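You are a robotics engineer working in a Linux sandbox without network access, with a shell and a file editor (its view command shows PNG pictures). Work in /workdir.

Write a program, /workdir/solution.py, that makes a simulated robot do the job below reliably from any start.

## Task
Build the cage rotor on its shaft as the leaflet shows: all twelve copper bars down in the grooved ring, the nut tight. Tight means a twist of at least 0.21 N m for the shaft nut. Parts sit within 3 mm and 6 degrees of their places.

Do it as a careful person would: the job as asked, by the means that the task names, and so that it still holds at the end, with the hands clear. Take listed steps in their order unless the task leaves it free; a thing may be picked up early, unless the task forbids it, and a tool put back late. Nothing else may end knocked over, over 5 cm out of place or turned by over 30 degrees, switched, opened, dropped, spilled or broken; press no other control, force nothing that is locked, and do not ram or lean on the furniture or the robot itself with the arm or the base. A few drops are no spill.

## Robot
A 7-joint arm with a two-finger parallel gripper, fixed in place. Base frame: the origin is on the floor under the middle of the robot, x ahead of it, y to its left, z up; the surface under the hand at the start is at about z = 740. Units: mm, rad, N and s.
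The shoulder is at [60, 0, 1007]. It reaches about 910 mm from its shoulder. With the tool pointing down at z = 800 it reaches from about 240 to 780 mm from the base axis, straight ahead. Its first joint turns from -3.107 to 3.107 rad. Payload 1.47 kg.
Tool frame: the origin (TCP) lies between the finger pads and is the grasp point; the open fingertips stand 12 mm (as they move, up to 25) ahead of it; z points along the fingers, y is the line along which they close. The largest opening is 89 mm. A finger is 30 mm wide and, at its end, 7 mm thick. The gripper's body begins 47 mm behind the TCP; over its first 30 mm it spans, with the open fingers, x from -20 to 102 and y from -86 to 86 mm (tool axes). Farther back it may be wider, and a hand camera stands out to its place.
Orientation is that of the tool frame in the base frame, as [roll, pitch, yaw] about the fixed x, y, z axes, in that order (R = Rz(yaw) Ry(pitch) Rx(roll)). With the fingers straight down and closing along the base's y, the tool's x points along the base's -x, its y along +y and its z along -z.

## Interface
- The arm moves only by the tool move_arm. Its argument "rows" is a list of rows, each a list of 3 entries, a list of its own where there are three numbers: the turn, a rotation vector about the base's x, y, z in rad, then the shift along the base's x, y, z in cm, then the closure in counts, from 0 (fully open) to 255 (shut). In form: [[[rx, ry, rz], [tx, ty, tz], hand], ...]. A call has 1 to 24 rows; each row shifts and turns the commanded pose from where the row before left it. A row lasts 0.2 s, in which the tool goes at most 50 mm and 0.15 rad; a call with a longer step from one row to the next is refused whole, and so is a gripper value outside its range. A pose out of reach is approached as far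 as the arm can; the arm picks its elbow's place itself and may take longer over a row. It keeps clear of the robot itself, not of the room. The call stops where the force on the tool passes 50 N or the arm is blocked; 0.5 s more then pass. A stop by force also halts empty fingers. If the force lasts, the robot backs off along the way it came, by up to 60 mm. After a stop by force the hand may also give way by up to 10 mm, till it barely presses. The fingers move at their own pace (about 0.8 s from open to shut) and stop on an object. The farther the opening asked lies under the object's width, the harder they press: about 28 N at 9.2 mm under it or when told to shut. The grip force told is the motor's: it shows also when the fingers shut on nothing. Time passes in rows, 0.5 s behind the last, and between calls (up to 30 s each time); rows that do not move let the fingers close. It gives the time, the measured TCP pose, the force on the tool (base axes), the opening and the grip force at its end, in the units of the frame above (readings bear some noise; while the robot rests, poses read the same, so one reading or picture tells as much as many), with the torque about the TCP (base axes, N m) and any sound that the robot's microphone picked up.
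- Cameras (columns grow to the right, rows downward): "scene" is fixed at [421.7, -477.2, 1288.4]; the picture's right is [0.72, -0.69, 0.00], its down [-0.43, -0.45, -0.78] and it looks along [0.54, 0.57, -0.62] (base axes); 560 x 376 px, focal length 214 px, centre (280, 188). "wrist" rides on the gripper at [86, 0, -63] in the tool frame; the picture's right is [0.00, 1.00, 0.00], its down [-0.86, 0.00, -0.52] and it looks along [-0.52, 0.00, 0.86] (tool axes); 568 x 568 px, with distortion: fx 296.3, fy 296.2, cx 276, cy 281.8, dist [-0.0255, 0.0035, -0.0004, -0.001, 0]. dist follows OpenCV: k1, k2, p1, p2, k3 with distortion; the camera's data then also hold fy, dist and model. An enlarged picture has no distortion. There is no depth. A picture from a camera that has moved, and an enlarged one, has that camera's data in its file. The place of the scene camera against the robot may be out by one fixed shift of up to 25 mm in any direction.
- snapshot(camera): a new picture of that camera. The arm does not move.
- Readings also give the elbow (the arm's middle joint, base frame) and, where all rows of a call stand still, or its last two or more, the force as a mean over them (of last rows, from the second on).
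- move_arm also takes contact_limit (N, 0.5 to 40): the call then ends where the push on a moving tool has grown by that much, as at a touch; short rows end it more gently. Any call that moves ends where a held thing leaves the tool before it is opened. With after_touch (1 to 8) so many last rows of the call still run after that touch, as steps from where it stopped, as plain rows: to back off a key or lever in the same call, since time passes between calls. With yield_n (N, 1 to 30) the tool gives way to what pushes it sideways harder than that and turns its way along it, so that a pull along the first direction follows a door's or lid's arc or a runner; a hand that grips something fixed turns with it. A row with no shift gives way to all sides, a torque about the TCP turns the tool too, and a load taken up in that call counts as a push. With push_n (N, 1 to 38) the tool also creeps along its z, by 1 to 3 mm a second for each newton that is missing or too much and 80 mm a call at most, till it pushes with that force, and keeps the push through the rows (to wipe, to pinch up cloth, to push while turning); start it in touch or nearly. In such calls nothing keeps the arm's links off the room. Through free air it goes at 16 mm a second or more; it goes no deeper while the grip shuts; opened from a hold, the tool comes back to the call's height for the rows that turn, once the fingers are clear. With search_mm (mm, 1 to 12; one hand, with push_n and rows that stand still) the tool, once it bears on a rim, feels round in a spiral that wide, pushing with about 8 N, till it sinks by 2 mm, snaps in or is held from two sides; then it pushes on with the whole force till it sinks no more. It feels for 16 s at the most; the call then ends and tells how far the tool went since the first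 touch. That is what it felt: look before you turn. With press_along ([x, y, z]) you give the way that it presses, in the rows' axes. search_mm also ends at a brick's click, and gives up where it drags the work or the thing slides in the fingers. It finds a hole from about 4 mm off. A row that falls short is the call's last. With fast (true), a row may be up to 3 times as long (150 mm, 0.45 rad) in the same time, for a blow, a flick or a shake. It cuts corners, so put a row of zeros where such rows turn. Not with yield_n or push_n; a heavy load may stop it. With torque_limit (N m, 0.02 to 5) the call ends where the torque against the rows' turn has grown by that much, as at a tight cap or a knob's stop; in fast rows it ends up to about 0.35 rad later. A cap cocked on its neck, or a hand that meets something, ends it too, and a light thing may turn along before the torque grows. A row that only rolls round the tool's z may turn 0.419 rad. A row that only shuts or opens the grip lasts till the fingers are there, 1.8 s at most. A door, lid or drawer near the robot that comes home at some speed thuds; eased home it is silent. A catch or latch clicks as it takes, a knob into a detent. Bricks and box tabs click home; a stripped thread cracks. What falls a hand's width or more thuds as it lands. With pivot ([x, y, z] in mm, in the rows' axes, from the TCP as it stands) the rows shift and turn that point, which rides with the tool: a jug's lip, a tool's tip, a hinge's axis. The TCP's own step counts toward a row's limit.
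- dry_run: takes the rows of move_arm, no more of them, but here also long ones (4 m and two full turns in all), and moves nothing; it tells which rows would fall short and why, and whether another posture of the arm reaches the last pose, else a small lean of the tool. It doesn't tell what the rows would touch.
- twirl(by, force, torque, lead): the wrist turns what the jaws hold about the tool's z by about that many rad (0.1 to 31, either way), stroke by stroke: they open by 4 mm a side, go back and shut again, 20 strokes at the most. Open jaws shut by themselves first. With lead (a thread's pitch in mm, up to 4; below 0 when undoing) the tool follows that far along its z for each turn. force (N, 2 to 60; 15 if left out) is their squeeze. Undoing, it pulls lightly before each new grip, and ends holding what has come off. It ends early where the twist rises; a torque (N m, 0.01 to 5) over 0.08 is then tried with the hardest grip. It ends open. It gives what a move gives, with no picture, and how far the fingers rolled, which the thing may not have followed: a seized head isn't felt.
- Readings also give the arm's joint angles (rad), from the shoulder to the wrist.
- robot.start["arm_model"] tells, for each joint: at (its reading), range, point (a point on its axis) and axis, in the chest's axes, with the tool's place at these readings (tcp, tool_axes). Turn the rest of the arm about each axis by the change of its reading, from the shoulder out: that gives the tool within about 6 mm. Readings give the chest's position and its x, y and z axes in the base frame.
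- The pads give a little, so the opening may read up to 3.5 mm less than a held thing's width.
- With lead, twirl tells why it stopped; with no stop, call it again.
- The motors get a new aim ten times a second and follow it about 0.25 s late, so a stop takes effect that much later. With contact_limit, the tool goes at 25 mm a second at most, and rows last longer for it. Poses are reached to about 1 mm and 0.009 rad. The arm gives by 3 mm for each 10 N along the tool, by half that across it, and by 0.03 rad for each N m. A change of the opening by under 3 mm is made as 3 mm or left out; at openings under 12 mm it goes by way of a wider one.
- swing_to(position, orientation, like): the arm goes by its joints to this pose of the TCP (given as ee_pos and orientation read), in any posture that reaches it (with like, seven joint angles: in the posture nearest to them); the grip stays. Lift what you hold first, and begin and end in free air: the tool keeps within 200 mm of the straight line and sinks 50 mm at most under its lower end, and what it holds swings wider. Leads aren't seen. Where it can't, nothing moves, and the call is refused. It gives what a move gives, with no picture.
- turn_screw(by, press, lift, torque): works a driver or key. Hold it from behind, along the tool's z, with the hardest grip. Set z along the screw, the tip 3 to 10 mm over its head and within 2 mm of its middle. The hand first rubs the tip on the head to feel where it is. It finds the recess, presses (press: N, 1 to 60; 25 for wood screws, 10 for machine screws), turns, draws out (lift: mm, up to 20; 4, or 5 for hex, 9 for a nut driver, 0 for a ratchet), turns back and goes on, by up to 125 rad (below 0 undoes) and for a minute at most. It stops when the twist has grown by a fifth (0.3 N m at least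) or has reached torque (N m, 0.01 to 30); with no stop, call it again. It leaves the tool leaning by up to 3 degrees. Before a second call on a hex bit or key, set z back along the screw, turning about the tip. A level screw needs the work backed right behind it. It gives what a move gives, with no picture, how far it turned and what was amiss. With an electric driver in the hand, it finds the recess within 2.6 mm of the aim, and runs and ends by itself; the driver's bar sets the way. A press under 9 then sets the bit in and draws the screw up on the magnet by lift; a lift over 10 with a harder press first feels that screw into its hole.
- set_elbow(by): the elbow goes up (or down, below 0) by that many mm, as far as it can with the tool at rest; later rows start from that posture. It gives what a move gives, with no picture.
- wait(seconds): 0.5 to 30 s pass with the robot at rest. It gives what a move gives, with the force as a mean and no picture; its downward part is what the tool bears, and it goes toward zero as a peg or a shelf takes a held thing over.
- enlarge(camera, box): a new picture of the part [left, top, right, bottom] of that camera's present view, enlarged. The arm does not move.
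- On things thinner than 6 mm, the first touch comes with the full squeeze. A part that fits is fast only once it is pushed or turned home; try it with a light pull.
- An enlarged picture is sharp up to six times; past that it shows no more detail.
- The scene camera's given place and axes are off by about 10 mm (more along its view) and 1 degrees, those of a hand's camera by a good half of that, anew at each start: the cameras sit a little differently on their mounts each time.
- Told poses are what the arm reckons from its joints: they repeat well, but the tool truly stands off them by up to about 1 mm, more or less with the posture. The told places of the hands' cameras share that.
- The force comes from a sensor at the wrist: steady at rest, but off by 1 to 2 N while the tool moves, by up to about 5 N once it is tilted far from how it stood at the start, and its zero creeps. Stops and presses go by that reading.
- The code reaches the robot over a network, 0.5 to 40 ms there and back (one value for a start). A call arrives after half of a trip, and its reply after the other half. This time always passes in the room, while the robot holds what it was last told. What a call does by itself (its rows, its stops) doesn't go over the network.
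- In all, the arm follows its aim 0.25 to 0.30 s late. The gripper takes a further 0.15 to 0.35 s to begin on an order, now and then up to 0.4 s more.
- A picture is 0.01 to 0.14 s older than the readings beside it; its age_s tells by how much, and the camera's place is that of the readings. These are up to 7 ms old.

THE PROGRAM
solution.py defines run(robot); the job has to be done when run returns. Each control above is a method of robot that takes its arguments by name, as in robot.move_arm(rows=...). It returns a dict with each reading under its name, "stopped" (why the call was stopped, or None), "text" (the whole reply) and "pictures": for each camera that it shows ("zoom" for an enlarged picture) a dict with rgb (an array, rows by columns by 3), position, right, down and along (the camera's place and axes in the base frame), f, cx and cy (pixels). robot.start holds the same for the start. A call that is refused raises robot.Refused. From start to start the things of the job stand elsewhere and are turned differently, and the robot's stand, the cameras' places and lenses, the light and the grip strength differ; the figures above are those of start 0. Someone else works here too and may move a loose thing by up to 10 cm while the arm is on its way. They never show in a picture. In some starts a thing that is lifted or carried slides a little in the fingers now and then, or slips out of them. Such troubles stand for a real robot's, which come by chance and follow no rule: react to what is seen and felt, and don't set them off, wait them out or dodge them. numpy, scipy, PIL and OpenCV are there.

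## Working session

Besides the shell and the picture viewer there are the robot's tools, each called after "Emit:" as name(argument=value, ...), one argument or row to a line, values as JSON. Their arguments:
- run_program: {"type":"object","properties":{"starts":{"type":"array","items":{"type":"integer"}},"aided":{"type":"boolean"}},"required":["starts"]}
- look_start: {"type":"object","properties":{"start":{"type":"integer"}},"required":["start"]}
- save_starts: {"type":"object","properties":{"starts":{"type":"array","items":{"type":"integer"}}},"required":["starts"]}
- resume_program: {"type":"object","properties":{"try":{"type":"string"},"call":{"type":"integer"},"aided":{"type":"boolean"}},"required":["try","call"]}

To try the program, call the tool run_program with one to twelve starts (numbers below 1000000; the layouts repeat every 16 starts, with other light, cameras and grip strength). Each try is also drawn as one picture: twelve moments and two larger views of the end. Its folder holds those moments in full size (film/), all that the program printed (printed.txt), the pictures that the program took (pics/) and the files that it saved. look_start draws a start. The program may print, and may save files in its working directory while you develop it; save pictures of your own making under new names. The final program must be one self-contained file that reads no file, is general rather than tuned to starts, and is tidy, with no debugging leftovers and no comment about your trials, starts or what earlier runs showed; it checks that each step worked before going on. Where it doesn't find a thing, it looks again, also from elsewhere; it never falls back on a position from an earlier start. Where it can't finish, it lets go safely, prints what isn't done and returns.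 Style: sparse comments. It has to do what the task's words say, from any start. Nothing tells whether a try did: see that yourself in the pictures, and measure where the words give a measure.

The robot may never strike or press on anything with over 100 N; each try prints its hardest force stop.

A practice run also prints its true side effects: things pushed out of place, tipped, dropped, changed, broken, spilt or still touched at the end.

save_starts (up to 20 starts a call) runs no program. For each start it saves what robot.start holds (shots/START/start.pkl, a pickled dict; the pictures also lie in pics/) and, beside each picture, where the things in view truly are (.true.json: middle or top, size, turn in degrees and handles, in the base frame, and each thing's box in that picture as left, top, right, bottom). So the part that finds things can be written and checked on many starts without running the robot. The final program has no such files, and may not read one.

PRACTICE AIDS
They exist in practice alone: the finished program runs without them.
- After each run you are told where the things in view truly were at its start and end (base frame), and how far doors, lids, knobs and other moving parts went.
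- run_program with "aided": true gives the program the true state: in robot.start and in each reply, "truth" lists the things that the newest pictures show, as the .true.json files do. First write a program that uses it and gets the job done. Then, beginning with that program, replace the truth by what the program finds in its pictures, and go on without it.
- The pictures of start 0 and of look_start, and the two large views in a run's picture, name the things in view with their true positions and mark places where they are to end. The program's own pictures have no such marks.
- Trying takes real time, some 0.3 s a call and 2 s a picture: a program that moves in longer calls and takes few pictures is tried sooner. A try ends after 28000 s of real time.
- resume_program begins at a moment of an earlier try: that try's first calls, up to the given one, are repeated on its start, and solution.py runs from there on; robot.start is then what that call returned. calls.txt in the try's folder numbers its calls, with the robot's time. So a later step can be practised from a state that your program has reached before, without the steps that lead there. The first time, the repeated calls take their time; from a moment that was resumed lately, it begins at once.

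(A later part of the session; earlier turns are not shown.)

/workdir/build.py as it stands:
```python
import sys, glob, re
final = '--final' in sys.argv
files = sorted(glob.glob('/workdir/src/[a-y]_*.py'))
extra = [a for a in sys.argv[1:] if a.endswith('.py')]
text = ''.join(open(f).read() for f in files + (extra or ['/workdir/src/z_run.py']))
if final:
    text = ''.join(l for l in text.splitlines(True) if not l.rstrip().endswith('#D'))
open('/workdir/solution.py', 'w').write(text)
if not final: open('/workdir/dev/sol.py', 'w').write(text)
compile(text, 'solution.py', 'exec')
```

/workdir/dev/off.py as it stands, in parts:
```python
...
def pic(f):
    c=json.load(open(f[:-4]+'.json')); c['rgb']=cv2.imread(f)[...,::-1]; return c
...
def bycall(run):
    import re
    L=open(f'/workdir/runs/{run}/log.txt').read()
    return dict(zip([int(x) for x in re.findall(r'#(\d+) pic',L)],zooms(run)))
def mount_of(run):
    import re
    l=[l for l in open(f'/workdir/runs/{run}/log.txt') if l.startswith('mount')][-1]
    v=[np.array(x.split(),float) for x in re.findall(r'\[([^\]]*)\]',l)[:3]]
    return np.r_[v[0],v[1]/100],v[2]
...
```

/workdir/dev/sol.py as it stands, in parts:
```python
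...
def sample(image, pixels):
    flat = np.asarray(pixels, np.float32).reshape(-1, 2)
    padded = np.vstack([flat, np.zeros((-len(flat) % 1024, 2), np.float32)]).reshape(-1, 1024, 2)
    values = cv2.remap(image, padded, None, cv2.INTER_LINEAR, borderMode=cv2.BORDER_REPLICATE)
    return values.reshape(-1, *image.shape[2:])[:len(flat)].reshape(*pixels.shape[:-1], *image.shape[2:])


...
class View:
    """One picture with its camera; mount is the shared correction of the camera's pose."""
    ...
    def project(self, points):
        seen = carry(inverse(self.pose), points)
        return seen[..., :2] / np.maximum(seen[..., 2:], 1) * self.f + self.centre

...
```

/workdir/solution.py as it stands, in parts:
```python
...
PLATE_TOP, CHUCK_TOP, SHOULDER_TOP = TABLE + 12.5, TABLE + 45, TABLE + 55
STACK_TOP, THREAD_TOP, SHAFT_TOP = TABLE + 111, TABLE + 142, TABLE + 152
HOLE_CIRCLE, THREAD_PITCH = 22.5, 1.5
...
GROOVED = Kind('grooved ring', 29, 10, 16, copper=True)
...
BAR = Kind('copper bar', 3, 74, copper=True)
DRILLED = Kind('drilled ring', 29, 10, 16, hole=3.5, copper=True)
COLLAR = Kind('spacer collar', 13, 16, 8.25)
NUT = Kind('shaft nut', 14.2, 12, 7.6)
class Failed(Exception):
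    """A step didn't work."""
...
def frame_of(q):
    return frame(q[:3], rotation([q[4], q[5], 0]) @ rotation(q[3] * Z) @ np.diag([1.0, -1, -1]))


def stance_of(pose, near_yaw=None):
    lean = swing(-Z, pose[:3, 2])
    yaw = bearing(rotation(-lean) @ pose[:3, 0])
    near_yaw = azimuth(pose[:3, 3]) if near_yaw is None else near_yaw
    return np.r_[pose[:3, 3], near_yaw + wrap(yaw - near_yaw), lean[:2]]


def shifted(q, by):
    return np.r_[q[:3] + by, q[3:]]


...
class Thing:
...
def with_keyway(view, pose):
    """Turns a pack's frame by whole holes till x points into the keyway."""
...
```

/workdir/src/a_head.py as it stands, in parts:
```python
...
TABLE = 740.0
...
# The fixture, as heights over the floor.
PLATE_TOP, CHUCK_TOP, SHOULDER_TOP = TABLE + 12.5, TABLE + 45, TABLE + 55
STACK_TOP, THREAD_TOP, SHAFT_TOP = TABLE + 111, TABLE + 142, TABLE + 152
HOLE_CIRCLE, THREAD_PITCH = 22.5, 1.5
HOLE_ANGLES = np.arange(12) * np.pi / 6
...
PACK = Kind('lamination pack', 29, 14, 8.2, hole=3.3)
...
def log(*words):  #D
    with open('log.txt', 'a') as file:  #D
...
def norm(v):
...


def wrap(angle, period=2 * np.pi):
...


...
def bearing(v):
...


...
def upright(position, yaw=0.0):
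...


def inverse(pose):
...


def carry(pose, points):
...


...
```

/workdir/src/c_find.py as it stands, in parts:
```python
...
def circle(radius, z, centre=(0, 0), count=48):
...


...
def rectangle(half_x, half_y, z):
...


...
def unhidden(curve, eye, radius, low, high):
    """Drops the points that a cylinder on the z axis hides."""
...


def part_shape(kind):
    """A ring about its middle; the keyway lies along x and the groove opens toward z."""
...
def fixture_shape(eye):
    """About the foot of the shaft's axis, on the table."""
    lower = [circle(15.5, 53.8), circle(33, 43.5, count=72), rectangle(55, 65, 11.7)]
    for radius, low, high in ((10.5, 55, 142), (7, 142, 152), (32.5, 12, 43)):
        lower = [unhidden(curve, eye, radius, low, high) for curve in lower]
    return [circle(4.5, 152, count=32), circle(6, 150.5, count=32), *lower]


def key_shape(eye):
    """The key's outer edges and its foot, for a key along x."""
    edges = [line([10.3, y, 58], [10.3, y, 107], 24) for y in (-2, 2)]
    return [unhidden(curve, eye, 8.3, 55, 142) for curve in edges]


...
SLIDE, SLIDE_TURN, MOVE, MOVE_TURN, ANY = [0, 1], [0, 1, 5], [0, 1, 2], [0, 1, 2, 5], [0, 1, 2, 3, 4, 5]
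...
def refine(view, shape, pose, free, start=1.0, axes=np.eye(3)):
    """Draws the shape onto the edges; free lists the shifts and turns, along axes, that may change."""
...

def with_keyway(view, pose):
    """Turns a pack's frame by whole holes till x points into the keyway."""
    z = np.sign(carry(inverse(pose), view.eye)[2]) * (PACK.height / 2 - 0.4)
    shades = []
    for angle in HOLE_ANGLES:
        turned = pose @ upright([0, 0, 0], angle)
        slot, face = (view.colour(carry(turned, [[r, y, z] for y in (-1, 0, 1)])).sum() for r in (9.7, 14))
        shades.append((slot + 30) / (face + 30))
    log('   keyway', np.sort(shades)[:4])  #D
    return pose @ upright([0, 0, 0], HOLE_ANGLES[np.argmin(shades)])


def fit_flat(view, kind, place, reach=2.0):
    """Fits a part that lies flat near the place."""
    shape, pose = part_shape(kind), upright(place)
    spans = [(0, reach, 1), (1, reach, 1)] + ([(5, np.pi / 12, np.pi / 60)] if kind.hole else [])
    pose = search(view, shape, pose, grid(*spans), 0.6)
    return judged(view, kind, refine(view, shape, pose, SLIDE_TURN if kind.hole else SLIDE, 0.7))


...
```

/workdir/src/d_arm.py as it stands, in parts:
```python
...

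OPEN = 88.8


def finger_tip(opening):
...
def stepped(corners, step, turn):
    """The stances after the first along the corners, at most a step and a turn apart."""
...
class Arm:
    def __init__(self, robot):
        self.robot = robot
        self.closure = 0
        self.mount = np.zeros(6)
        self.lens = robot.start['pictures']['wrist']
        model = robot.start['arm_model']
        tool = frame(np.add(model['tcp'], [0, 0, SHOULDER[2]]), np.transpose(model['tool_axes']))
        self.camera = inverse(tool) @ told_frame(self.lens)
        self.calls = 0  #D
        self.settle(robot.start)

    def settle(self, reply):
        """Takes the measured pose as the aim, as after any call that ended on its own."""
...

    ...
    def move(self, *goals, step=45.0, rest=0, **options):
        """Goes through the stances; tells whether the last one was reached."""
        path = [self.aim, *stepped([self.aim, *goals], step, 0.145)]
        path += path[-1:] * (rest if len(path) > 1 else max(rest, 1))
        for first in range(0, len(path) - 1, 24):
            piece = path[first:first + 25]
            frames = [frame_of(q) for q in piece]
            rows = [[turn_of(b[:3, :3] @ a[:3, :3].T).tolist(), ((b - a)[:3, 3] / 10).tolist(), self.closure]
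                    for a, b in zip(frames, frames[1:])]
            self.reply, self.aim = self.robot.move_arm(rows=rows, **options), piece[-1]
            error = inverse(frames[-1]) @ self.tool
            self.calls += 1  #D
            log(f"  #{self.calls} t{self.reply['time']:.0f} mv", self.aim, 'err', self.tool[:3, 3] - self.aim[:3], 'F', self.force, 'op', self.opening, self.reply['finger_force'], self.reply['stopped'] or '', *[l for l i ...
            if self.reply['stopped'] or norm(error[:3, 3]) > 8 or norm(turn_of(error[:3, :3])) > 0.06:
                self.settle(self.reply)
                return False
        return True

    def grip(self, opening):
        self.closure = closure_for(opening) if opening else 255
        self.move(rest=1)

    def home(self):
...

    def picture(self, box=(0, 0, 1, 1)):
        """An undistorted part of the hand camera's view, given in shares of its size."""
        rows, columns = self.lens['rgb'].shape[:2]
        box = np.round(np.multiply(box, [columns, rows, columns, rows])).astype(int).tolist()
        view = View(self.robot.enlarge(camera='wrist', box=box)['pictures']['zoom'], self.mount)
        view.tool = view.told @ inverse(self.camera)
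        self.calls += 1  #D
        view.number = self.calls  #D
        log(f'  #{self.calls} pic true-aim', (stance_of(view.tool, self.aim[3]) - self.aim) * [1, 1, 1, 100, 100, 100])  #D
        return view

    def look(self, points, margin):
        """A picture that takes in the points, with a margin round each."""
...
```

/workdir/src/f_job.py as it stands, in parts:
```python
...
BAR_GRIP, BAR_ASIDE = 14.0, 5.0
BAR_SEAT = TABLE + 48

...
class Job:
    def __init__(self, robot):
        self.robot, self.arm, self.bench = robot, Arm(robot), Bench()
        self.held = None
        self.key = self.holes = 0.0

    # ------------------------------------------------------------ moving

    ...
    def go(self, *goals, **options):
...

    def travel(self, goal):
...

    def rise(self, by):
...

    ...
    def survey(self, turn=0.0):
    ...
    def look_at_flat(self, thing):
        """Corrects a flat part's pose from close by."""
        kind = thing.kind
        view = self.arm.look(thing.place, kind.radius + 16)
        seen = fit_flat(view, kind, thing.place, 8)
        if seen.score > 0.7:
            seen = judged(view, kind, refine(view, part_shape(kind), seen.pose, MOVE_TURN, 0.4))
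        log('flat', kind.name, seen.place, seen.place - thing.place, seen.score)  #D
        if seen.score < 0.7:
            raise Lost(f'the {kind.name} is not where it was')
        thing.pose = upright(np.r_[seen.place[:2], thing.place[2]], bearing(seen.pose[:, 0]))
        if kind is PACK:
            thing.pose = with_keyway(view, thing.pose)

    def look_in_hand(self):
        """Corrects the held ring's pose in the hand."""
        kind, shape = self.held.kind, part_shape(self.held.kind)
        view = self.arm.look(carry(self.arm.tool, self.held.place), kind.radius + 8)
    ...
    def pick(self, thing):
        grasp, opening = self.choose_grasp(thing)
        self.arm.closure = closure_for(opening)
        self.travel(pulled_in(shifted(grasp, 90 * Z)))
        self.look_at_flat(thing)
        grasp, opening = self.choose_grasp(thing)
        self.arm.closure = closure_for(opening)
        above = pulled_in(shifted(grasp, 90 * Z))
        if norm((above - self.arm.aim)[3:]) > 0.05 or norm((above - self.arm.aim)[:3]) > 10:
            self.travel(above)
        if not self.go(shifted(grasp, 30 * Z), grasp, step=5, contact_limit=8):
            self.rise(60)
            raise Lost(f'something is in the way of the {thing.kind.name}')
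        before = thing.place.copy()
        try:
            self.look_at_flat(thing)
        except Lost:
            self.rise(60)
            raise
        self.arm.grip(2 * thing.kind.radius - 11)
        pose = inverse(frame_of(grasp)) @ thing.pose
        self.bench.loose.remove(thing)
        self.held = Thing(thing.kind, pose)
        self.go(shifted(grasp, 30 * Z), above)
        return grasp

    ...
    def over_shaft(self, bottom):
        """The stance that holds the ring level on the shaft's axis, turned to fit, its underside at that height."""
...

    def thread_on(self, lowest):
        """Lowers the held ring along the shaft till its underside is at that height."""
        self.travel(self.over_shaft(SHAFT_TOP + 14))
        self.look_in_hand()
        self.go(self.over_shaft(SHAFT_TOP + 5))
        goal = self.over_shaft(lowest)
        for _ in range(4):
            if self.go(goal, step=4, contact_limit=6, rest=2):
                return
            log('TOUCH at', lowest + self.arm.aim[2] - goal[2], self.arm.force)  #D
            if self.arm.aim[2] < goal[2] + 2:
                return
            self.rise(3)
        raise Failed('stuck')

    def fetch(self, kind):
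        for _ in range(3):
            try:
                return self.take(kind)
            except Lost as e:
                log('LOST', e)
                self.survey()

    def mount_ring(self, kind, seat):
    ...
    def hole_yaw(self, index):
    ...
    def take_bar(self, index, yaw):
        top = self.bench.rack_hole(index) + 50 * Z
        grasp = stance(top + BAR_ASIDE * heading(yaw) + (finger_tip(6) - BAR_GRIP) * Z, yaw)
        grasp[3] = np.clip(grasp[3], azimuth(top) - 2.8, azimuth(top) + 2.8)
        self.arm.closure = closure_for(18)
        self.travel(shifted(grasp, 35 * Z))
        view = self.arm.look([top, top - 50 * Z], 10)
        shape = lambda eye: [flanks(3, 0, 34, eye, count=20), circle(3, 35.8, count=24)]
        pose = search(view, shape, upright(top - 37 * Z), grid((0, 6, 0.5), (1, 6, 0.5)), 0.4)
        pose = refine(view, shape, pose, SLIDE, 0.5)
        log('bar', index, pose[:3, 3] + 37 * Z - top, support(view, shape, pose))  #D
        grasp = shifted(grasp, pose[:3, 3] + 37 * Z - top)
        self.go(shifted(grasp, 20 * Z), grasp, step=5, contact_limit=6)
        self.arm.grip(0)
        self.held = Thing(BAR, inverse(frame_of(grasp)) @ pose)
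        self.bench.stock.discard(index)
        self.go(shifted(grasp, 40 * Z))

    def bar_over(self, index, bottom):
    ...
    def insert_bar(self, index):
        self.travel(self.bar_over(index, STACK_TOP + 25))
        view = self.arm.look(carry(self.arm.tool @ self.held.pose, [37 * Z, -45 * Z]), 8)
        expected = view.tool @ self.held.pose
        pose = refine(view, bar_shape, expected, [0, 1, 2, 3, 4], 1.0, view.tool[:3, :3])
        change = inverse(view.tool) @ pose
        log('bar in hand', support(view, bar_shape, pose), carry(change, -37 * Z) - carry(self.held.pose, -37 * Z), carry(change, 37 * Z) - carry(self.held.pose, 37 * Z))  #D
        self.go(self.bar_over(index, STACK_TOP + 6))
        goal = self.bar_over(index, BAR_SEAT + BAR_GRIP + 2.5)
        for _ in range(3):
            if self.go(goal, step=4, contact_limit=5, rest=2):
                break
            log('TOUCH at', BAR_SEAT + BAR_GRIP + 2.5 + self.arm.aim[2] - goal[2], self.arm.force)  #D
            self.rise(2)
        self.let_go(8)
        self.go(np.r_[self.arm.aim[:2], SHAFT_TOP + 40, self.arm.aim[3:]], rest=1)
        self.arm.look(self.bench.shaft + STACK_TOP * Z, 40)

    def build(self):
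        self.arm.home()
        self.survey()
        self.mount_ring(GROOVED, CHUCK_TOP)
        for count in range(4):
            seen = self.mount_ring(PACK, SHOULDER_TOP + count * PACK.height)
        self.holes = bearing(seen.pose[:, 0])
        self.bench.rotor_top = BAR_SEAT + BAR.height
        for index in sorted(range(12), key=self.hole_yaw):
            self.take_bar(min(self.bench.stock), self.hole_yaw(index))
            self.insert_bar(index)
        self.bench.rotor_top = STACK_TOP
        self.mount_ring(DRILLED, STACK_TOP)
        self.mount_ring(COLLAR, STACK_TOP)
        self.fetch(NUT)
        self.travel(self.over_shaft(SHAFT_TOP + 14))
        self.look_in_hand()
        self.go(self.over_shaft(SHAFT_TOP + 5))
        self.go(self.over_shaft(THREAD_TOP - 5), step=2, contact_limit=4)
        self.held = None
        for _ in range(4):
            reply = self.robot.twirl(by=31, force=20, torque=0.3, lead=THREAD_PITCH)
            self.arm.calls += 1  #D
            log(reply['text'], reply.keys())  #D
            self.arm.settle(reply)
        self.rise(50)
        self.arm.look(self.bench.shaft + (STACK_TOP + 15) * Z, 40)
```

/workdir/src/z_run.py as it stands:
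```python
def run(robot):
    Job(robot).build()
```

View /workdir/v/a.png

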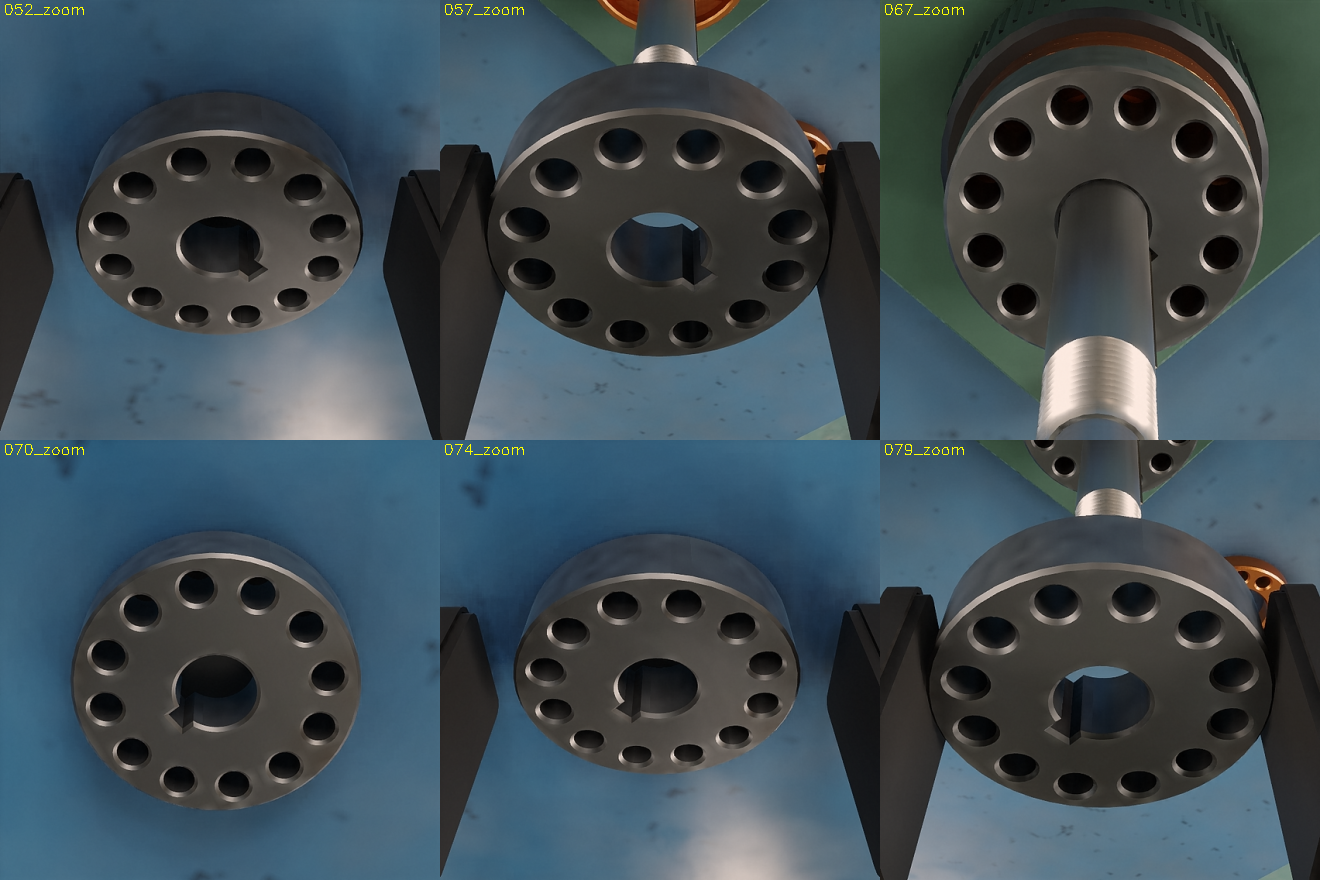

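```bash
cd /workdir && python3 - <<'E'
p='src/a_head.py'; s=open(p).read()
s=s.replace("TABLE + 12.5, TABLE + 45, TABLE + 55","TABLE + 12, TABLE + 44, TABLE + 54").replace("TABLE + 111, TABLE + 142, TABLE + 152","TABLE + 110, TABLE + 141, TABLE + 151")
open(p,'w').write(s)
p='src/c_find.py'; s=open(p).read()
s=s.replace("""[circle(15.5, 53.8), circle(33, 43.5, count=72), rectangle(55, 65, 11.7)]""","""[circle(15.5, 52.9), circle(33, 42.6, count=72), rectangle(55, 65, 10.8)]""")
s=s.replace("((10.5, 55, 142), (7, 142, 152), (32.5, 12, 43))","((10.5, 54, 141), (7, 141, 151), (32.5, 12, 42))")
s=s.replace("[circle(4.5, 152, count=32), circle(6, 150.5, count=32), *lower]","[circle(4.5, 151.1, count=32), circle(6, 149.6, count=32), *lower]")
s=s.replace("unhidden(curve, eye, 8.3, 55, 142)","unhidden(curve, eye, 8.3, 54, 141)")
a=s.index("def with_keyway"); b=s.index("def fit_flat")
s=s[:a]+'''def keyway_marks(view, pose):
    """For each hole of a pack, how uneven its face is just outside the bore, where the keyway would be."""
    z = np.sign(carry(inverse(pose), view.eye)[2]) * PACK.height / 2
    patch = np.array([[r, y, z] for r in np.arange(9.7, 11.8, 0.25) for y in np.arange(-2.5, 2.6, 0.25)])
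    marks = []
    for angle in HOLE_ANGLES:
        tones = sample(view.tones, view.project(carry(pose @ upright([0, 0, 0], angle), patch)))
        marks.append(np.linalg.norm(tones - np.median(tones, axis=0), axis=1).mean())
    return np.log(marks / np.median(marks))


'''+s[b:]
open(p,'w').write(s)
E
python3 build.py; cd dev; cat > k.py <<'E'
from off import *
import re
run='007_start0'
b=bycall(run); m,f=mount_of(run)
for n,place in ((40,[566.88,150.72,747.8]),(43,[566.88,150.72,748]),(47,[675.5,-80.3,913.5]),(58,[698.3,235.1,747.7]),(61,[698.3,235.1,748]),(65,[675.2,-79.3,914.2])):
    v=View(pic(b[n]),m)
    t=fit_flat(v,PACK,np.array(place),3)
    pose=refine(v,part_shape(PACK),t.pose,MOVE_TURN,0.4)
    k=keyway_marks(v,pose)
    print(n,t.score,np.degrees(wrap(bearing(pose[:,0])+HOLE_ANGLES[k.argmax()])),np.sort(k)[::-1][:4])
run='006_start0'
b=bycall(run); m,f=mount_of(run)
v=View(pic(b[39]),m); t=fit_flat(v,PACK,np.array([837.7,-73.5,747.8]),3); k=keyway_marks(v,t.pose); print(np.degrees(wrap(bearing(t.pose[:,0])+HOLE_ANGLES[k.argmax()])),np.sort(k)[::-1][:4])
E
python3 k.py
```

```text
40 0.9444444444444444 -119.93238763397103 [2.5  0.5  0.26 0.17]
43 0.9409722222222221 -119.9010563865709 [2.23 0.45 0.25 0.12]
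47 0.9444444444444444 179.78550178780117 [1.93 0.63 0.6  0.13]
58 0.9583333333333333 156.58849440000637 [2.7  0.91 0.46 0.43]
61 0.9444444444444444 156.59591511234348 [2.13 0.71 0.55 0.14]
65 0.9513888888888888 89.89638552423163 [2.58 0.44 0.32 0.1 ]
85.77601444862444 [3.29 0.35 0.21 0.08]
```

```bash
cd /workdir && grep -o "stopped in row.*" runs/007_start0/log.txt | head -2 | cut -c1-900
```

```text
stopped in row 11: the force on the tool changed by as much as was asked; the commanded pose now lies on the row's line, as far along as the tool got stopped in row 11: the force on the tool changed by as much as was asked; the commanded pose now lies on the row's line, as far along as the tool got
stopped in row 12: the force on the tool changed by as much as was asked; the commanded pose now lies on the row's line, as far along as the tool got stopped in row 12: the force on the tool changed by as much as was asked; the commanded pose now lies on the row's line, as far along as the tool got
```

```bash
cd /workdir && python3 - <<'E'
p='src/d_arm.py'; s=open(p).read()
s=s.replace("""        self.mount = np.zeros(6)
""","""        self.mount, self.drift = np.zeros(6), np.zeros(6)
""")
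s=s.replace("""                self.settle(self.reply)
                return False
        return True
""","""                self.settle(self.reply)
                if "row's line" in (self.reply['stopped'] or ''):
                    self.aim = min(stepped(piece, 0.1, 0.002) + piece[:1], key=lambda q: norm((q - self.aim) * LEVERS))
                return False
        return True
""")
s=s.replace("OPEN = 88.8\n","OPEN = 88.8\nLEVERS = np.array([1, 1, 1, 50, 50, 50])\n")
s=s.replace("""        view.tool = view.told @ inverse(self.camera)
""","""        view.tool = view.told @ inverse(self.camera)
        self.drift = stance_of(view.tool, self.aim[3]) - self.aim
""")
s=s.replace("""log(f'  #{self.calls} pic true-aim', (stance_of(view.tool, self.aim[3]) - self.aim) * [1, 1, 1, 100, 100, 100])""","""log(f'  #{self.calls} pic drift', self.drift * [1, 1, 1, 100, 100, 100])""")
s=s.replace("""self.reply['stopped'] or '', *[l for l in self.reply['text'].split('\\n') if l.split(':')[0] not in ('time', 'ee_pos', 'orientation', 'force', 'moment', 'opening', 'finger_force', 'joint angles', 'elbow', 'chest position', 'chest axes') and not l.startswith('joints allow')])""","""*[l[:70] for l in self.reply['text'].split('\\n') if l.split(':')[0] not in ('time', 'ee_pos', 'orientation', 'force', 'moment', 'opening', 'finger_force', 'joint angles', 'elbow', 'chest position', 'chest axes', 'mean force') and not l.startswith('joints allow')])""")
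open(p,'w').write(s)

p='src/f_job.py'; s=open(p).read()
s=s.replace("BAR_SEAT = TABLE + 48","BAR_SEAT = TABLE + 47")
s=s.replace("""        if kind is PACK:
            thing.pose = with_keyway(view, thing.pose)
""","""        if kind is PACK:
            marks = keyway_marks(view, seen.pose)
            log('   keyway', np.sort(marks)[::-1][:3])  #D
            thing.pose = thing.pose @ upright([0, 0, 0], HOLE_ANGLES[marks.argmax()])
        return view
""")
s=s.replace("""        before = thing.place.copy()
        try:
            self.look_at_flat(thing)
""","""        try:
            view = self.look_at_flat(thing)
""")
s=s.replace("""        self.arm.grip(2 * thing.kind.radius - 11)
        pose = inverse(frame_of(grasp)) @ thing.pose
""","""        self.arm.grip(2 * thing.kind.radius - 11)
        pose = inverse(view.tool) @ thing.pose
        pose[1, 3] = 0
""")
s=s.replace("""        if not self.go(shifted(grasp, 30 * Z), grasp, step=5, contact_limit=8):""","""        grasp = grasp - self.arm.drift
        if not self.go(shifted(grasp, 30 * Z), grasp, step=5, contact_limit=8):""")
a=s.index("    def thread_on"); b=s.index("    def fetch")
s=s[:a]+'''    def line_up(self, wanted):
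        """Brings the tool truly to the stance that wanted() gives for the part as it is seen in the hand."""
        for _ in range(3):
            self.look_in_hand()
            error = wanted() - self.arm.drift - self.arm.aim
            log('   line up', error * LEVERS)  #D
            if norm(error * LEVERS) < 0.35:
                return
            self.go(self.arm.aim + error, rest=1)

    def thread_on(self, lowest):
        """Lowers the held ring along the shaft till its underside is at that height."""
        self.travel(self.over_shaft(SHAFT_TOP + 10))
        self.line_up(lambda: self.over_shaft(SHAFT_TOP + 4))
        for _ in range(4):
            goal = self.over_shaft(lowest) - self.arm.drift
            if self.go(goal, step=4, contact_limit=6, rest=2):
                return
            bottom = lowest + self.arm.aim[2] - goal[2]
            log('TOUCH at', bottom, self.arm.force)  #D
            if self.arm.aim[2] < goal[2] + 2:
                return
            self.rise(2)
            self.line_up(lambda: self.over_shaft(bottom + 2))
        raise Failed('stuck')

'''+s[b:]
a=s.index("    def build(self)")
s=s[:a]+'''    def begin(self):
        self.arm.home()
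        self.survey()

    def do_bar(self, number):
        if number == 0:
            self.holes = bearing(self.seen.pose[:, 0])
            self.bench.rotor_top = BAR_SEAT + BAR.height
        index = sorted(range(12), key=self.hole_yaw)[number]
        self.take_bar(min(self.bench.stock), self.hole_yaw(index))
        self.insert_bar(index)

    def do_ring(self, kind, seat):
        if kind is DRILLED:
            self.bench.rotor_top = STACK_TOP
        self.seen = self.mount_ring(kind, seat)

    def do_nut(self):
        self.fetch(NUT)
        self.thread_on(THREAD_TOP - 3)

    def do_twirl(self):
        self.held = None
        for _ in range(4):
            reply = self.robot.twirl(by=31, force=20, torque=0.3, lead=THREAD_PITCH)
            self.arm.calls += 1  #D
            log(reply['text'], reply.keys())  #D
            self.arm.settle(reply)
            if 'twist' in reply['text'] and 'rose' in reply['text']:
                break
        self.rise(50)
        self.arm.look(self.bench.shaft + (STACK_TOP + 15) * Z, 40)

    def build(self):
        steps = [(self.begin,), (self.do_ring, GROOVED, CHUCK_TOP)]
        steps += [(self.do_ring, PACK, SHOULDER_TOP + i * PACK.height) for i in range(4)]
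        steps += [(self.do_bar, i) for i in range(12)]
        steps += [(self.do_ring, DRILLED, STACK_TOP), (self.do_ring, COLLAR, STACK_TOP), (self.do_nut,), (self.do_twirl,)]
        while self.done < len(steps):
            checkpoint(self)  #D
            steps[self.done][0](*steps[self.done][1:])
            self.done += 1


def checkpoint(job):  #D
    import pickle  #D
    def plain(v):  #D
        if isinstance(v, Kind): return ('KIND', v.name)  #D
        if isinstance(v, (Thing, Bench, Arm)): return ('OBJ', type(v).__name__, {k: plain(x) for k, x in vars(v).items() if k not in ('robot', 'reply')})  #D
        if isinstance(v, list): return [plain(x) for x in v]  #D
        if isinstance(v, dict): return {k: (x[..., :0] if k == 'rgb' else plain(x)) for k, x in v.items()}  #D
        return v  #D
    log('=== STEP', job.done, 'after call', job.arm.calls)  #D
    pickle.dump({k: plain(v) for k, v in vars(job).items() if k != 'robot'}, open(f'state_{job.arm.calls}.pkl', 'wb'))  #D
#D
#D
'''
s=s.replace("        self.key = self.holes = 0.0\n","        self.key = self.holes = 0.0\n        self.done = 0\n")
s=s.replace("""        grasp = shifted(grasp, pose[:3, 3] + 37 * Z - top)
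        self.go(shifted(grasp, 20 * Z), grasp, step=5, contact_limit=6)
        self.arm.grip(0)
        self.held = Thing(BAR, inverse(frame_of(grasp)) @ pose)
""","""        grasp = shifted(grasp, pose[:3, 3] + 37 * Z - top) - self.arm.drift
        self.go(shifted(grasp, 20 * Z), grasp, step=5, contact_limit=6)
        self.arm.grip(0)
        self.held = Thing(BAR, inverse(frame_of(grasp + self.arm.drift)) @ pose)
        self.arm.look([top, top - 50 * Z], 10)
""")
s=s.replace("""        self.go(self.bar_over(index, STACK_TOP + 6))
        goal = self.bar_over(index, BAR_SEAT + BAR_GRIP + 2.5)
""","""        self.go(self.bar_over(index, STACK_TOP + 4) - self.arm.drift, rest=1)
        view = self.arm.look(carry(self.arm.tool @ self.held.pose, [37 * Z, -45 * Z]), 8)
        self.go(self.bar_over(index, STACK_TOP + 3) - self.arm.drift)
        goal = self.bar_over(index, BAR_SEAT + BAR_GRIP + 2.5) - self.arm.drift
""")
open(p,'w').write(s)
E
cat > dev/resume.py <<'E'
# resume.py RUN CALL [body.py] : builds solution.py that goes on from that checkpoint
import sys, base64, subprocess
run, call = sys.argv[1:3]
blob = base64.b64encode(open(f'/workdir/runs/{run}/state_{call}.pkl','rb').read()).decode()
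body = open(sys.argv[3]).read() if len(sys.argv) > 3 else "def body(job):\n    job.build()\n"
open('/workdir/dev/_r.py','w').write(f'''
{body}

def run(robot):
    import pickle, base64
    def back(v):
        if isinstance(v, tuple) and v and isinstance(v[0], str) and v[0] == 'KIND':
            return next(k for k in (GROOVED, PACK, BAR, DRILLED, COLLAR, NUT) if k.name == v[1])
        if isinstance(v, tuple) and v and isinstance(v[0], str) and v[0] == 'OBJ':
            o = object.__new__(globals()[v[1]]); o.__dict__.update({{k: back(x) for k, x in v[2].items()}}); return o
        if isinstance(v, list): return [back(x) for x in v]
        if isinstance(v, dict): return {{k: back(x) for k, x in v.items()}}
        return v
    job = object.__new__(Job)
    job.__dict__.update(back(pickle.loads(base64.b64decode("{blob}"))))
    job.robot = job.arm.robot = robot
    job.arm.reply = robot.start
    if 'ee_pos' not in robot.start: job.arm.reply = robot.wait(seconds=0.5); job.arm.calls += 1
    body(job)
''')
subprocess.run(['python3','/workdir/build.py','/workdir/dev/_r.py'])
E
python3 build.py
```

```text
(no output)
```

Emit:
run_program(
  starts=[0],
)

```text
start 0: the program crashed; ended at 572 s after 412 calls; force stops 0; side effects: none; picture: runs/008_start0/film.png
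truly, at the start (base frame, mm): grooved end ring middle [659.0, 48.0, 745.0], turned -156.0 degrees; lamination pack middle [847.0, 275.0, 747.0], turned -41.0 degrees; lamination pack middle [567.0, 151.0, 747.0], turned -30.0 degrees; lamination pack middle [698.0, 235.0, 747.0], turned -113.0 degrees; lamination pack middle [837.0, -74.0, 747.0], turned 176.0 degrees; copper bar middle [603.0, -218.0, 783.0], turned -82.0 degrees; copper bar middle [608.0, -249.0, 783.0], turned -82.0 degrees; copper bar middle [612.0, -281.0, 783.0], turned -82.0 degrees; copper bar middle [616.0, -313.0, 783.0], turned -82.0 degrees; copper bar middle [621.0, -345.0, 783.0], turned -82.0 degrees; copper bar middle [625.0, -376.0, 783.0], turned -82.0 degrees; copper bar middle [647.0, -212.0, 783.0], turned -82.0 degrees; copper bar middle [651.0, -244.0, 783.0], turned -82.0 degrees; copper bar middle [656.0, -275.0, 783.0], turned -82.0 degrees; copper bar middle [660.0, -307.0, 783.0], turned -82.0 degrees; copper bar middle [664.0, -339.0, 783.0], turned -82.0 degrees
truly, at the end (base frame, mm): grooved end ring middle [675.0, -80.0, 789.0], turned -168.0 degrees; lamination pack middle [675.0, -80.0, 843.0], turned -90.0 degrees; lamination pack middle [675.0, -80.0, 801.0], turned -91.0 degrees; lamination pack middle [675.0, -80.0, 815.0], turned -90.0 degrees; lamination pack middle [675.0, -80.0, 829.0], turned -90.0 degrees; copper bar middle [656.0, -69.0, 825.0], turned -62.0 degrees; copper bar middle [664.0, -61.0, 825.0], turned -74.0 degrees; copper bar middle [675.0, -58.0, 825.0], turned -80.0 degrees; copper bar middle [687.0, -61.0, 825.0], turned -86.0 degrees; copper bar middle [695.0, -69.0, 825.0], turned -76.0 degrees; copper bar middle [698.0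, -80.0, 825.0], turned -78.0 degrees; copper bar middle [675.0, -102.0, 825.0], turned -78.0 degrees; copper bar middle [664.0, -100.0, 825.0], turned -85.0 degrees; copper bar middle [655.0, -91.0, 825.0], turned -78.0 degrees; copper bar middle [652.0, -80.0, 825.0], turned -91.0 degrees; drilled end ring middle [675.0, -80.0, 855.0], turned 29.0 degrees
Traceback (most recent call last):
  File "solution.py", line 1242, in run
    Job(robot).build()
    ~~~~~~~~~~~~~~~~^^
  File "solution.py", line 1225, in build
    steps[self.done][0](*steps[self.done][1:])
    ~~~~~~~~~~~~~~~~~~~^^^^^^^^^^^^^^^^^^^^^^^
  File "solution.py", line 1204, in do_nut
    self.thread_on(THREAD_TOP - 3)
    ~~~~~~~~~~~~~~^^^^^^^^^^^^^^^^
  File "solution.py", line 1100, in thread_on
    self.travel(self.over_shaft(SHAFT_TOP + 10))
                ~~~~~~~~~~~~~~~^^^^^^^^^^^^^^^^
  File "solution.py", line 1081, in over_shaft
    kind = self.held.kind
           ^^^^^^^^^^^^^^
AttributeError: 'NoneType' object has no attribute 'kind'
```

```bash
cd /workdir; grep -v "^  #" runs/008_start0/log.txt | sed -n '/^mount/,$p' | cut -c1-200
```

```text
mount [ 3.66  2.36 -1.23] [0.85 0.71 0.68] fixture [675.64 -80.1  740.  ] 3.141 rms [0.32, 0.51, 0.35, 0.39, 0.43, 0.33]
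key [ 0.62  0.38  0.34  0.2   0.11  0.07  0.03  0.   -0.   -0.01 -0.01 -0.04]
key at 179.5
leaflet 1.0 [928.44 -48.26 740.  ] 0.1
rack [ 636.32 -293.76  770.  ] loose [('groov', [660.0, 48.1], 1.0), ('drill', [541.3, -25.3], 1.0), ('lamin', [849.6, 275.5], 0.97), ('lamin', [700.1, 235.5], 0.97), ('lamin', [567.6, 150.7], 0.96), 
=== STEP 1 after call 25
grasp grooved ring 0.0 12.32 [659.96  48.13 763.2    0.08   0.    -0.  ] 74
flat grooved ring [659.91  48.52 744.86] [-0.06  0.39 -0.14] 0.945
grasp grooved ring 0.0 12.699 [659.91  48.52 763.2    0.08   0.    -0.  ] 74
flat grooved ring [659.75  48.31 745.  ] [-0.16 -0.21 -0.  ] 0.971
in hand grooved ring 0.974 [-0.64 -0.07 18.76] [ 0.18 -0.07 -0.62] [ 0.01 -0.05  0.  ]
   line up [-1.36 -0.06 -5.64 -0.08 -0.16  0.21]
in hand grooved ring 0.987 [-0.63 -0.06 18.77] [0.   0.01 0.01] [-0.02 -0.01  0.  ]
   line up [-0.42  0.23 -0.41  0.34  0.18 -0.08]
in hand grooved ring 0.974 [-0.64 -0.06 18.76] [-0.01  0.   -0.01] [0.05 0.01 0.  ]
   line up [-0.11  0.23 -0.12 -0.11  0.14 -0.06]
on shaft grooved ring 0.964 [-0.32  0.31 -0.12] 3.438
=== STEP 2 after call 41
grasp lamination pack 1.122 61.393 [567.62 150.72 763.2    0.43   0.    -0.  ] 74
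flat lamination pack [567.58 150.63 747.23] [-0.04 -0.08  0.23] 0.944
   keyway [2.42 0.3  0.14]
grasp lamination pack 0.256 61.396 [567.58 150.63 763.2    0.29   0.    -0.  ] 74
flat lamination pack [567.08 151.06 747.34] [-0.49  0.42  0.34] 0.944
   keyway [2.24 0.5  0.44]
in hand lamination pack 0.951 [-0.2  -0.09 15.64] [ 0.   -0.09 -0.  ] [-0.04 -0.17  0.07]
   line up [-1.19  1.89 -4.96  0.06  0.    0.07]
in hand lamination pack 0.94 [-0.21 -0.09 15.65] [-0.01  0.    0.01] [-0. -0. -0.]
   line up [-0.34 -0.44 -0.11 -0.01  0.    0.1 ]
in hand lamination pack 0.938 [-0.2  -0.09 15.64] [ 0.01 -0.   -0.01] [-0.    0.01  0.  ]
   line up [-0.34 -0.43 -0.03  0.    0.01  0.09]
on shaft lamination pack 1.0 [ 0.1  -0.21  0.99] -0.217
=== STEP 3 after call 59
grasp lamination pack 1.142 60.156 [700.1  235.47 763.2    0.49   0.    -0.  ] 74
flat lamination pack [698.8  235.57 747.29] [-1.3   0.1   0.29] 0.958
   keyway [2.73 0.9  0.43]
grasp lamination pack 0.352 61.23 [698.8  235.57 763.2    0.35   0.    -0.  ] 74
flat lamination pack [698.65 235.25 747.25] [-0.15 -0.32  0.25] 0.944
   keyway [2.23 0.76 0.61]
in hand lamination pack 0.925 [ 0.   -0.06 16.47] [-0.09 -0.06  0.13] [-0.1  -0.12 -0.06]
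   line up [-1.23  1.   -5.94  0.09  0.19  0.14]
in hand lamination pack 0.927 [ 0.   -0.05 16.47] [-0.  0.  0.] [-0.   -0.01 -0.  ]
   line up [-0.5  -0.11  0.74  0.09  0.18  0.1 ]
in hand lamination pack 0.936 [ 0.   -0.06 16.47] [-0. -0.  0.] [0.   0.01 0.  ]
   line up [ 0.61 -0.02 -0.59  0.1  -0.14 -0.21]
on shaft lamination pack 0.901 [0.28 0.38 0.7 ] 0.235
=== STEP 4 after call 77
grasp lamination pack 10.614 40.923 [835.84 -74.08 766.05  -0.1   -0.03  -0.35] 74
flat lamination pack [838.15 -73.79 747.34] [-0.44  0.55  0.34] 0.958
   keyway [3.48 0.45 0.26]
grasp lamination pack 10.063 40.473 [835.4  -73.53 766.05  -0.09  -0.03  -0.35] 74
flat lamination pack [837.7 -73.9 747.2] [-0.45 -0.11  0.2 ] 0.958
   keyway [3.58 0.6  0.42]
grasp lamination pack 0.667 62.589 [689.66 114.58 763.2    0.18   0.    -0.  ] 74
flat lamination pack [691.64 114.18 747.11] [ 1.98 -0.4   0.11] 0.944
   keyway [3.59 0.71 0.61]
grasp lamination pack 0.668 62.306 [691.64 114.18 763.2    0.18   0.    -0.  ] 74
flat lamination pack [691.6  114.29 747.4 ] [-0.04  0.11  0.4 ] 0.943
   keyway [3.32 0.91 0.46]
in hand lamination pack 0.938 [ 1.   -0.08 16.62] [-0.22 -0.08  0.23] [-0.05 -0.15  0.01]
   line up [-0.29  1.11 -5.84  0.36  0.12  0.15]
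in hand lamination pack 0.969 [ 1.02 -0.09 16.59] [ 0.03 -0.01 -0.03] [ 0.01  0.02 -0.  ]
   line up [-0.24 -0.2  -0.06 -0.05  0.09  0.11]
in hand lamination pack 0.949 [ 1.01 -0.09 16.6 ] [-0.01 -0.    0.01] [ 0.   -0.01  0.  ]
   line up [-0.47  0.03 -0.66 -0.06 -0.19 -0.2 ]
on shaft lamination pack 0.989 [-0.12 -0.05  0.95] 0.083
=== STEP 5 after call 104
grasp lamination pack 11.373 64.508 [845.24 274.   766.96   0.34   0.2   -0.56] 74
flat lamination pack [848.11 275.36 747.28] [-1.48 -0.15  0.28] 0.958
   keyway [2.82 0.82 0.41]
grasp lamination pack 10.535 65.698 [843.76 273.85 766.96   0.34   0.2   -0.56] 74
flat lamination pack [847.95 275.4  747.45] [-0.16  0.04  0.45] 0.943
   keyway [2.79 0.63 0.28]
grasp lamination pack 0.159 162.823 [658.97 225.46 763.2    0.36   0.    -0.  ] 74
flat lamination pack [659.17 225.02 747.14] [ 0.19 -0.43  0.14] 0.958
   keyway [2.64 0.78 0.48]
grasp lamination pack 0.156 162.4 [659.17 225.02 763.2    0.36   0.    -0.  ] 74
flat lamination pack [659.1  224.96 747.13] [-0.07 -0.07  0.13] 0.944
   keyway [2.36 0.83 0.24]
in hand lamination pack 0.939 [-0.96 -0.07 15.68] [-0.1  -0.07 -0.27] [ 0.04 -0.1  -0.06]
   line up [-0.24  1.16 -6.06  0.03  0.15  0.16]
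in hand lamination pack 0.942 [-0.94 -0.06 15.67] [ 0.01  0.   -0.01] [-0.01  0.01 -0.01]
   line up [ 0.04 -0.43  0.76 -0.03 -0.13 -0.19]
in hand lamination pack 0.936 [-0.95 -0.06 15.67] [-0.01 -0.    0.  ] [ 0.   -0.    0.01]
   line up [-0.69  0.26 -0.6  -0.   -0.12 -0.17]
on shaft lamination pack 0.975 [0.15 0.09 0.69] 0.005
=== STEP 6 after call 131
bar 0 [ 0.8  -0.06  0.  ] [1. 1.]
bar in hand [1.   0.88 1.  ] [-10.09  -1.14  18.97] [-25.01  -1.48  20.49]
=== STEP 7 after call 146
bar 1 [0.8  0.41 0.  ] [1. 1.]
bar in hand [0.95 0.81 1.  ] [-8.91 -1.1  18.31] [-23.96  -1.45  19.86]
=== STEP 8 after call 161
bar 2 [0.24 0.32 0.  ] [1. 1.]
bar in hand [0.98 0.62 1.  ] [ 2.67 -0.12 -4.55] [ 4.18 -0.91 -4.53]
=== STEP 9 after call 176
bar 3 [0.12 0.69 0.  ] [1.   0.96]
bar in hand [0.98 0.88 1.  ] [-5.75 -0.77 14.71] [-19.5   -1.29  16.01]
TOUCH at 847.337 [-0.4  0.9 -0.3]
TOUCH at 806.242 [-0.3  1.   1.3]
=== STEP 10 after call 195
bar 4 [-0.46  0.71  0.  ] [1. 1.]
bar in hand [1.   0.75 1.  ] [-8.09 -0.73 16.63] [-22.71  -1.54  18.1 ]
=== STEP 11 after call 210
bar 5 [-0.81  0.59  0.  ] [1. 1.]
bar in hand [1.   0.81 1.  ] [-6.67 -0.81 15.4 ] [-21.48  -1.32  16.9 ]
=== STEP 12 after call 225
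bar 6 [-0.41  0.21  0.  ] [1.   0.96]
bar in hand [0.93 0.5  1.  ] [ 1.46  0.59 -3.02] [ 2.48 -1.08 -2.99]
=== STEP 13 after call 240
bar 7 [-1.13  0.17  0.  ] [1. 1.]
bar in hand [0.98 0.62 1.  ] [-7.27 -0.43 15.68] [-21.95  -1.57  17.16]
=== STEP 14 after call 255
bar 8 [-1.32 -0.07  0.  ] [1.   0.96]
bar in hand [1.   0.81 1.  ] [-8.21 -0.37 16.02] [-22.2   -1.44  17.36]
=== STEP 15 after call 270
bar 9 [-1.28 -0.04  0.  ] [1.   0.96]
bar in hand [1.   0.94 1.  ] [-7.22 -0.57 16.38] [-20.66  -1.35  17.62]
TOUCH at 848.704 [-0.5  0.3 -0.6]
=== STEP 16 after call 287
bar 10 [-0.68  0.16  0.  ] [1.   0.92]
bar in hand [0.97 0.88 0.92] [-8.69 -0.82 17.11] [-24.34  -1.53  18.79]
=== STEP 17 after call 302
bar 11 [-1.33  0.39  0.  ] [1.   0.96]
bar in hand [0.98 0.81 1.  ] [-8.11 -1.79 16.37] [-23.24  -2.42  17.94]
=== STEP 18 after call 317
grasp drilled ring 0.0 14.447 [541.29 -25.28 763.2   -0.05  -0.    -0.  ] 74
flat drilled ring [541.48 -25.46 744.65] [ 0.19 -0.18 -0.35] 1.0
grasp drilled ring 0.0 14.176 [541.48 -25.46 763.2   -0.05  -0.    -0.  ] 74
flat drilled ring [541.15 -25.42 745.04] [-0.33  0.04  0.04] 1.0
in hand drilled ring 0.984 [-0.19 -0.07 18.65] [-0.14 -0.07  0.44] [-0.08 -0.24  0.08]
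   line up [ 0.58  1.9  -8.7  -0.31  0.04 -0.12]
in hand drilled ring 0.971 [-0.19 -0.08 18.64] [ 0.   -0.01 -0.01] [-0.01  0.01  0.01]
   line up [ 0.6   0.39 -0.41  0.11  0.04 -0.12]
in hand drilled ring 0.978 [-0.18 -0.08 18.64] [ 0.  0. -0.] [-0.  0. -0.]
   line up [-0.28 -0.4   0.36  0.11  0.06 -0.14]
on shaft drilled ring 0.911 [0.52 0.12 0.2 ] -0.21
=== STEP 19 after call 334
grasp spacer collar 10.374 84.62 [ 674.62 -554.97  769.99   -0.73   -0.4    -0.44] 42
flat spacer collar [ 680.15 -559.23  747.74] [ 0.06  0.69 -0.26] 1.0
grasp spacer collar 10.374 84.034 [ 674.67 -554.28  769.99   -0.73   -0.4    -0.44] 42
flat spacer collar [ 680.   -559.44  747.83] [-0.16 -0.21 -0.17] 1.0
grasp spacer collar 0.0 49.101 [ 514.98 -450.1   768.85   -0.78   -0.     -0.  ] 42
flat spacer collar [ 514.62 -451.16  748.42] [-0.37 -1.06  0.42] 0.969
grasp spacer collar 0.0 49.729 [ 514.62 -451.16  768.85   -0.78   -0.     -0.  ] 42
flat spacer collar [ 514.64 -451.18  748.71] [ 0.02 -0.02  0.71] 1.0
in hand spacer collar 0.786 [ 0.54  0.   19.48] [ 0.93  0.   -1.4 ] [ 0.51  0.5  -0.01]
   line up [  0.26   0.89 -10.1   -0.05  -0.37   0.6 ]
in hand spacer collar 0.766 [ 0.54  0.   19.5 ] [ 0.   -0.    0.02] [-0.14  0.17 -0.01]
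   line up [ 0.21 -0.33  0.46 -0.02  0.09  0.01]
in hand spacer collar 0.802 [ 0.55  0.   19.49] [ 0.   -0.   -0.01] [ 0.13 -0.   -0.01]
   line up [-0.64  0.54  0.01 -0.03 -0.02  0.06]
on shaft spacer collar 1.0 [ 0.35 -0.07  1.19] 0.0
=== STEP 20 after call 361
grasp shaft nut 8.838 14.321 [ 731.21 -319.26  768.32   -0.44   -0.09   -0.19] 44.4
flat shaft nut [ 737.12 -322.45  753.26] [ 1.77 -1.22  7.26] 0.938
grasp shaft nut 8.838 15.858 [ 732.98 -320.48  768.32   -0.44   -0.09   -0.19] 44.4
flat shaft nut [ 735.61 -321.17  746.  ] [-1.51  1.28  0.  ] 0.606
LOST the shaft nut is not where it was
rack [ 635.07 -293.41  770.  ] loose [('shaft', [736.4, -321.5], 1.0)]
grasp shaft nut 8.838 16.101 [ 732.31 -319.5   768.32   -0.44   -0.09   -0.19] 44.4
flat shaft nut [ 737.47 -322.24  753.22] [ 1.02 -0.77  7.22] 0.938
grasp shaft nut 8.838 16.974 [ 733.32 -320.27  768.32   -0.44   -0.09   -0.19] 44.4
flat shaft nut [ 735.66 -321.38  746.  ] [-1.81  0.86  0.  ] 0.632
LOST the shaft nut is not where it was
rack [ 634.6 -293.6  770. ] loose [('shaft', [735.9, -321.7], 1.0)]
grasp shaft nut 8.838 16.059 [ 731.8  -319.75  768.32   -0.44   -0.09   -0.19] 44.4
flat shaft nut [ 737.33 -322.32  753.24] [ 1.39 -0.6   7.24] 0.958
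grasp shaft nut 8.838 17.324 [ 733.18 -320.35  768.32   -0.44   -0.09   -0.19] 44.4
flat shaft nut [ 735.5  -321.36  746.  ] [-1.82  0.96  0.  ] 0.594
LOST the shaft nut is not where it was
rack [ 634.95 -293.57  770.  ] loose [('shaft', [736.4, -321.7], 1.0)]
```

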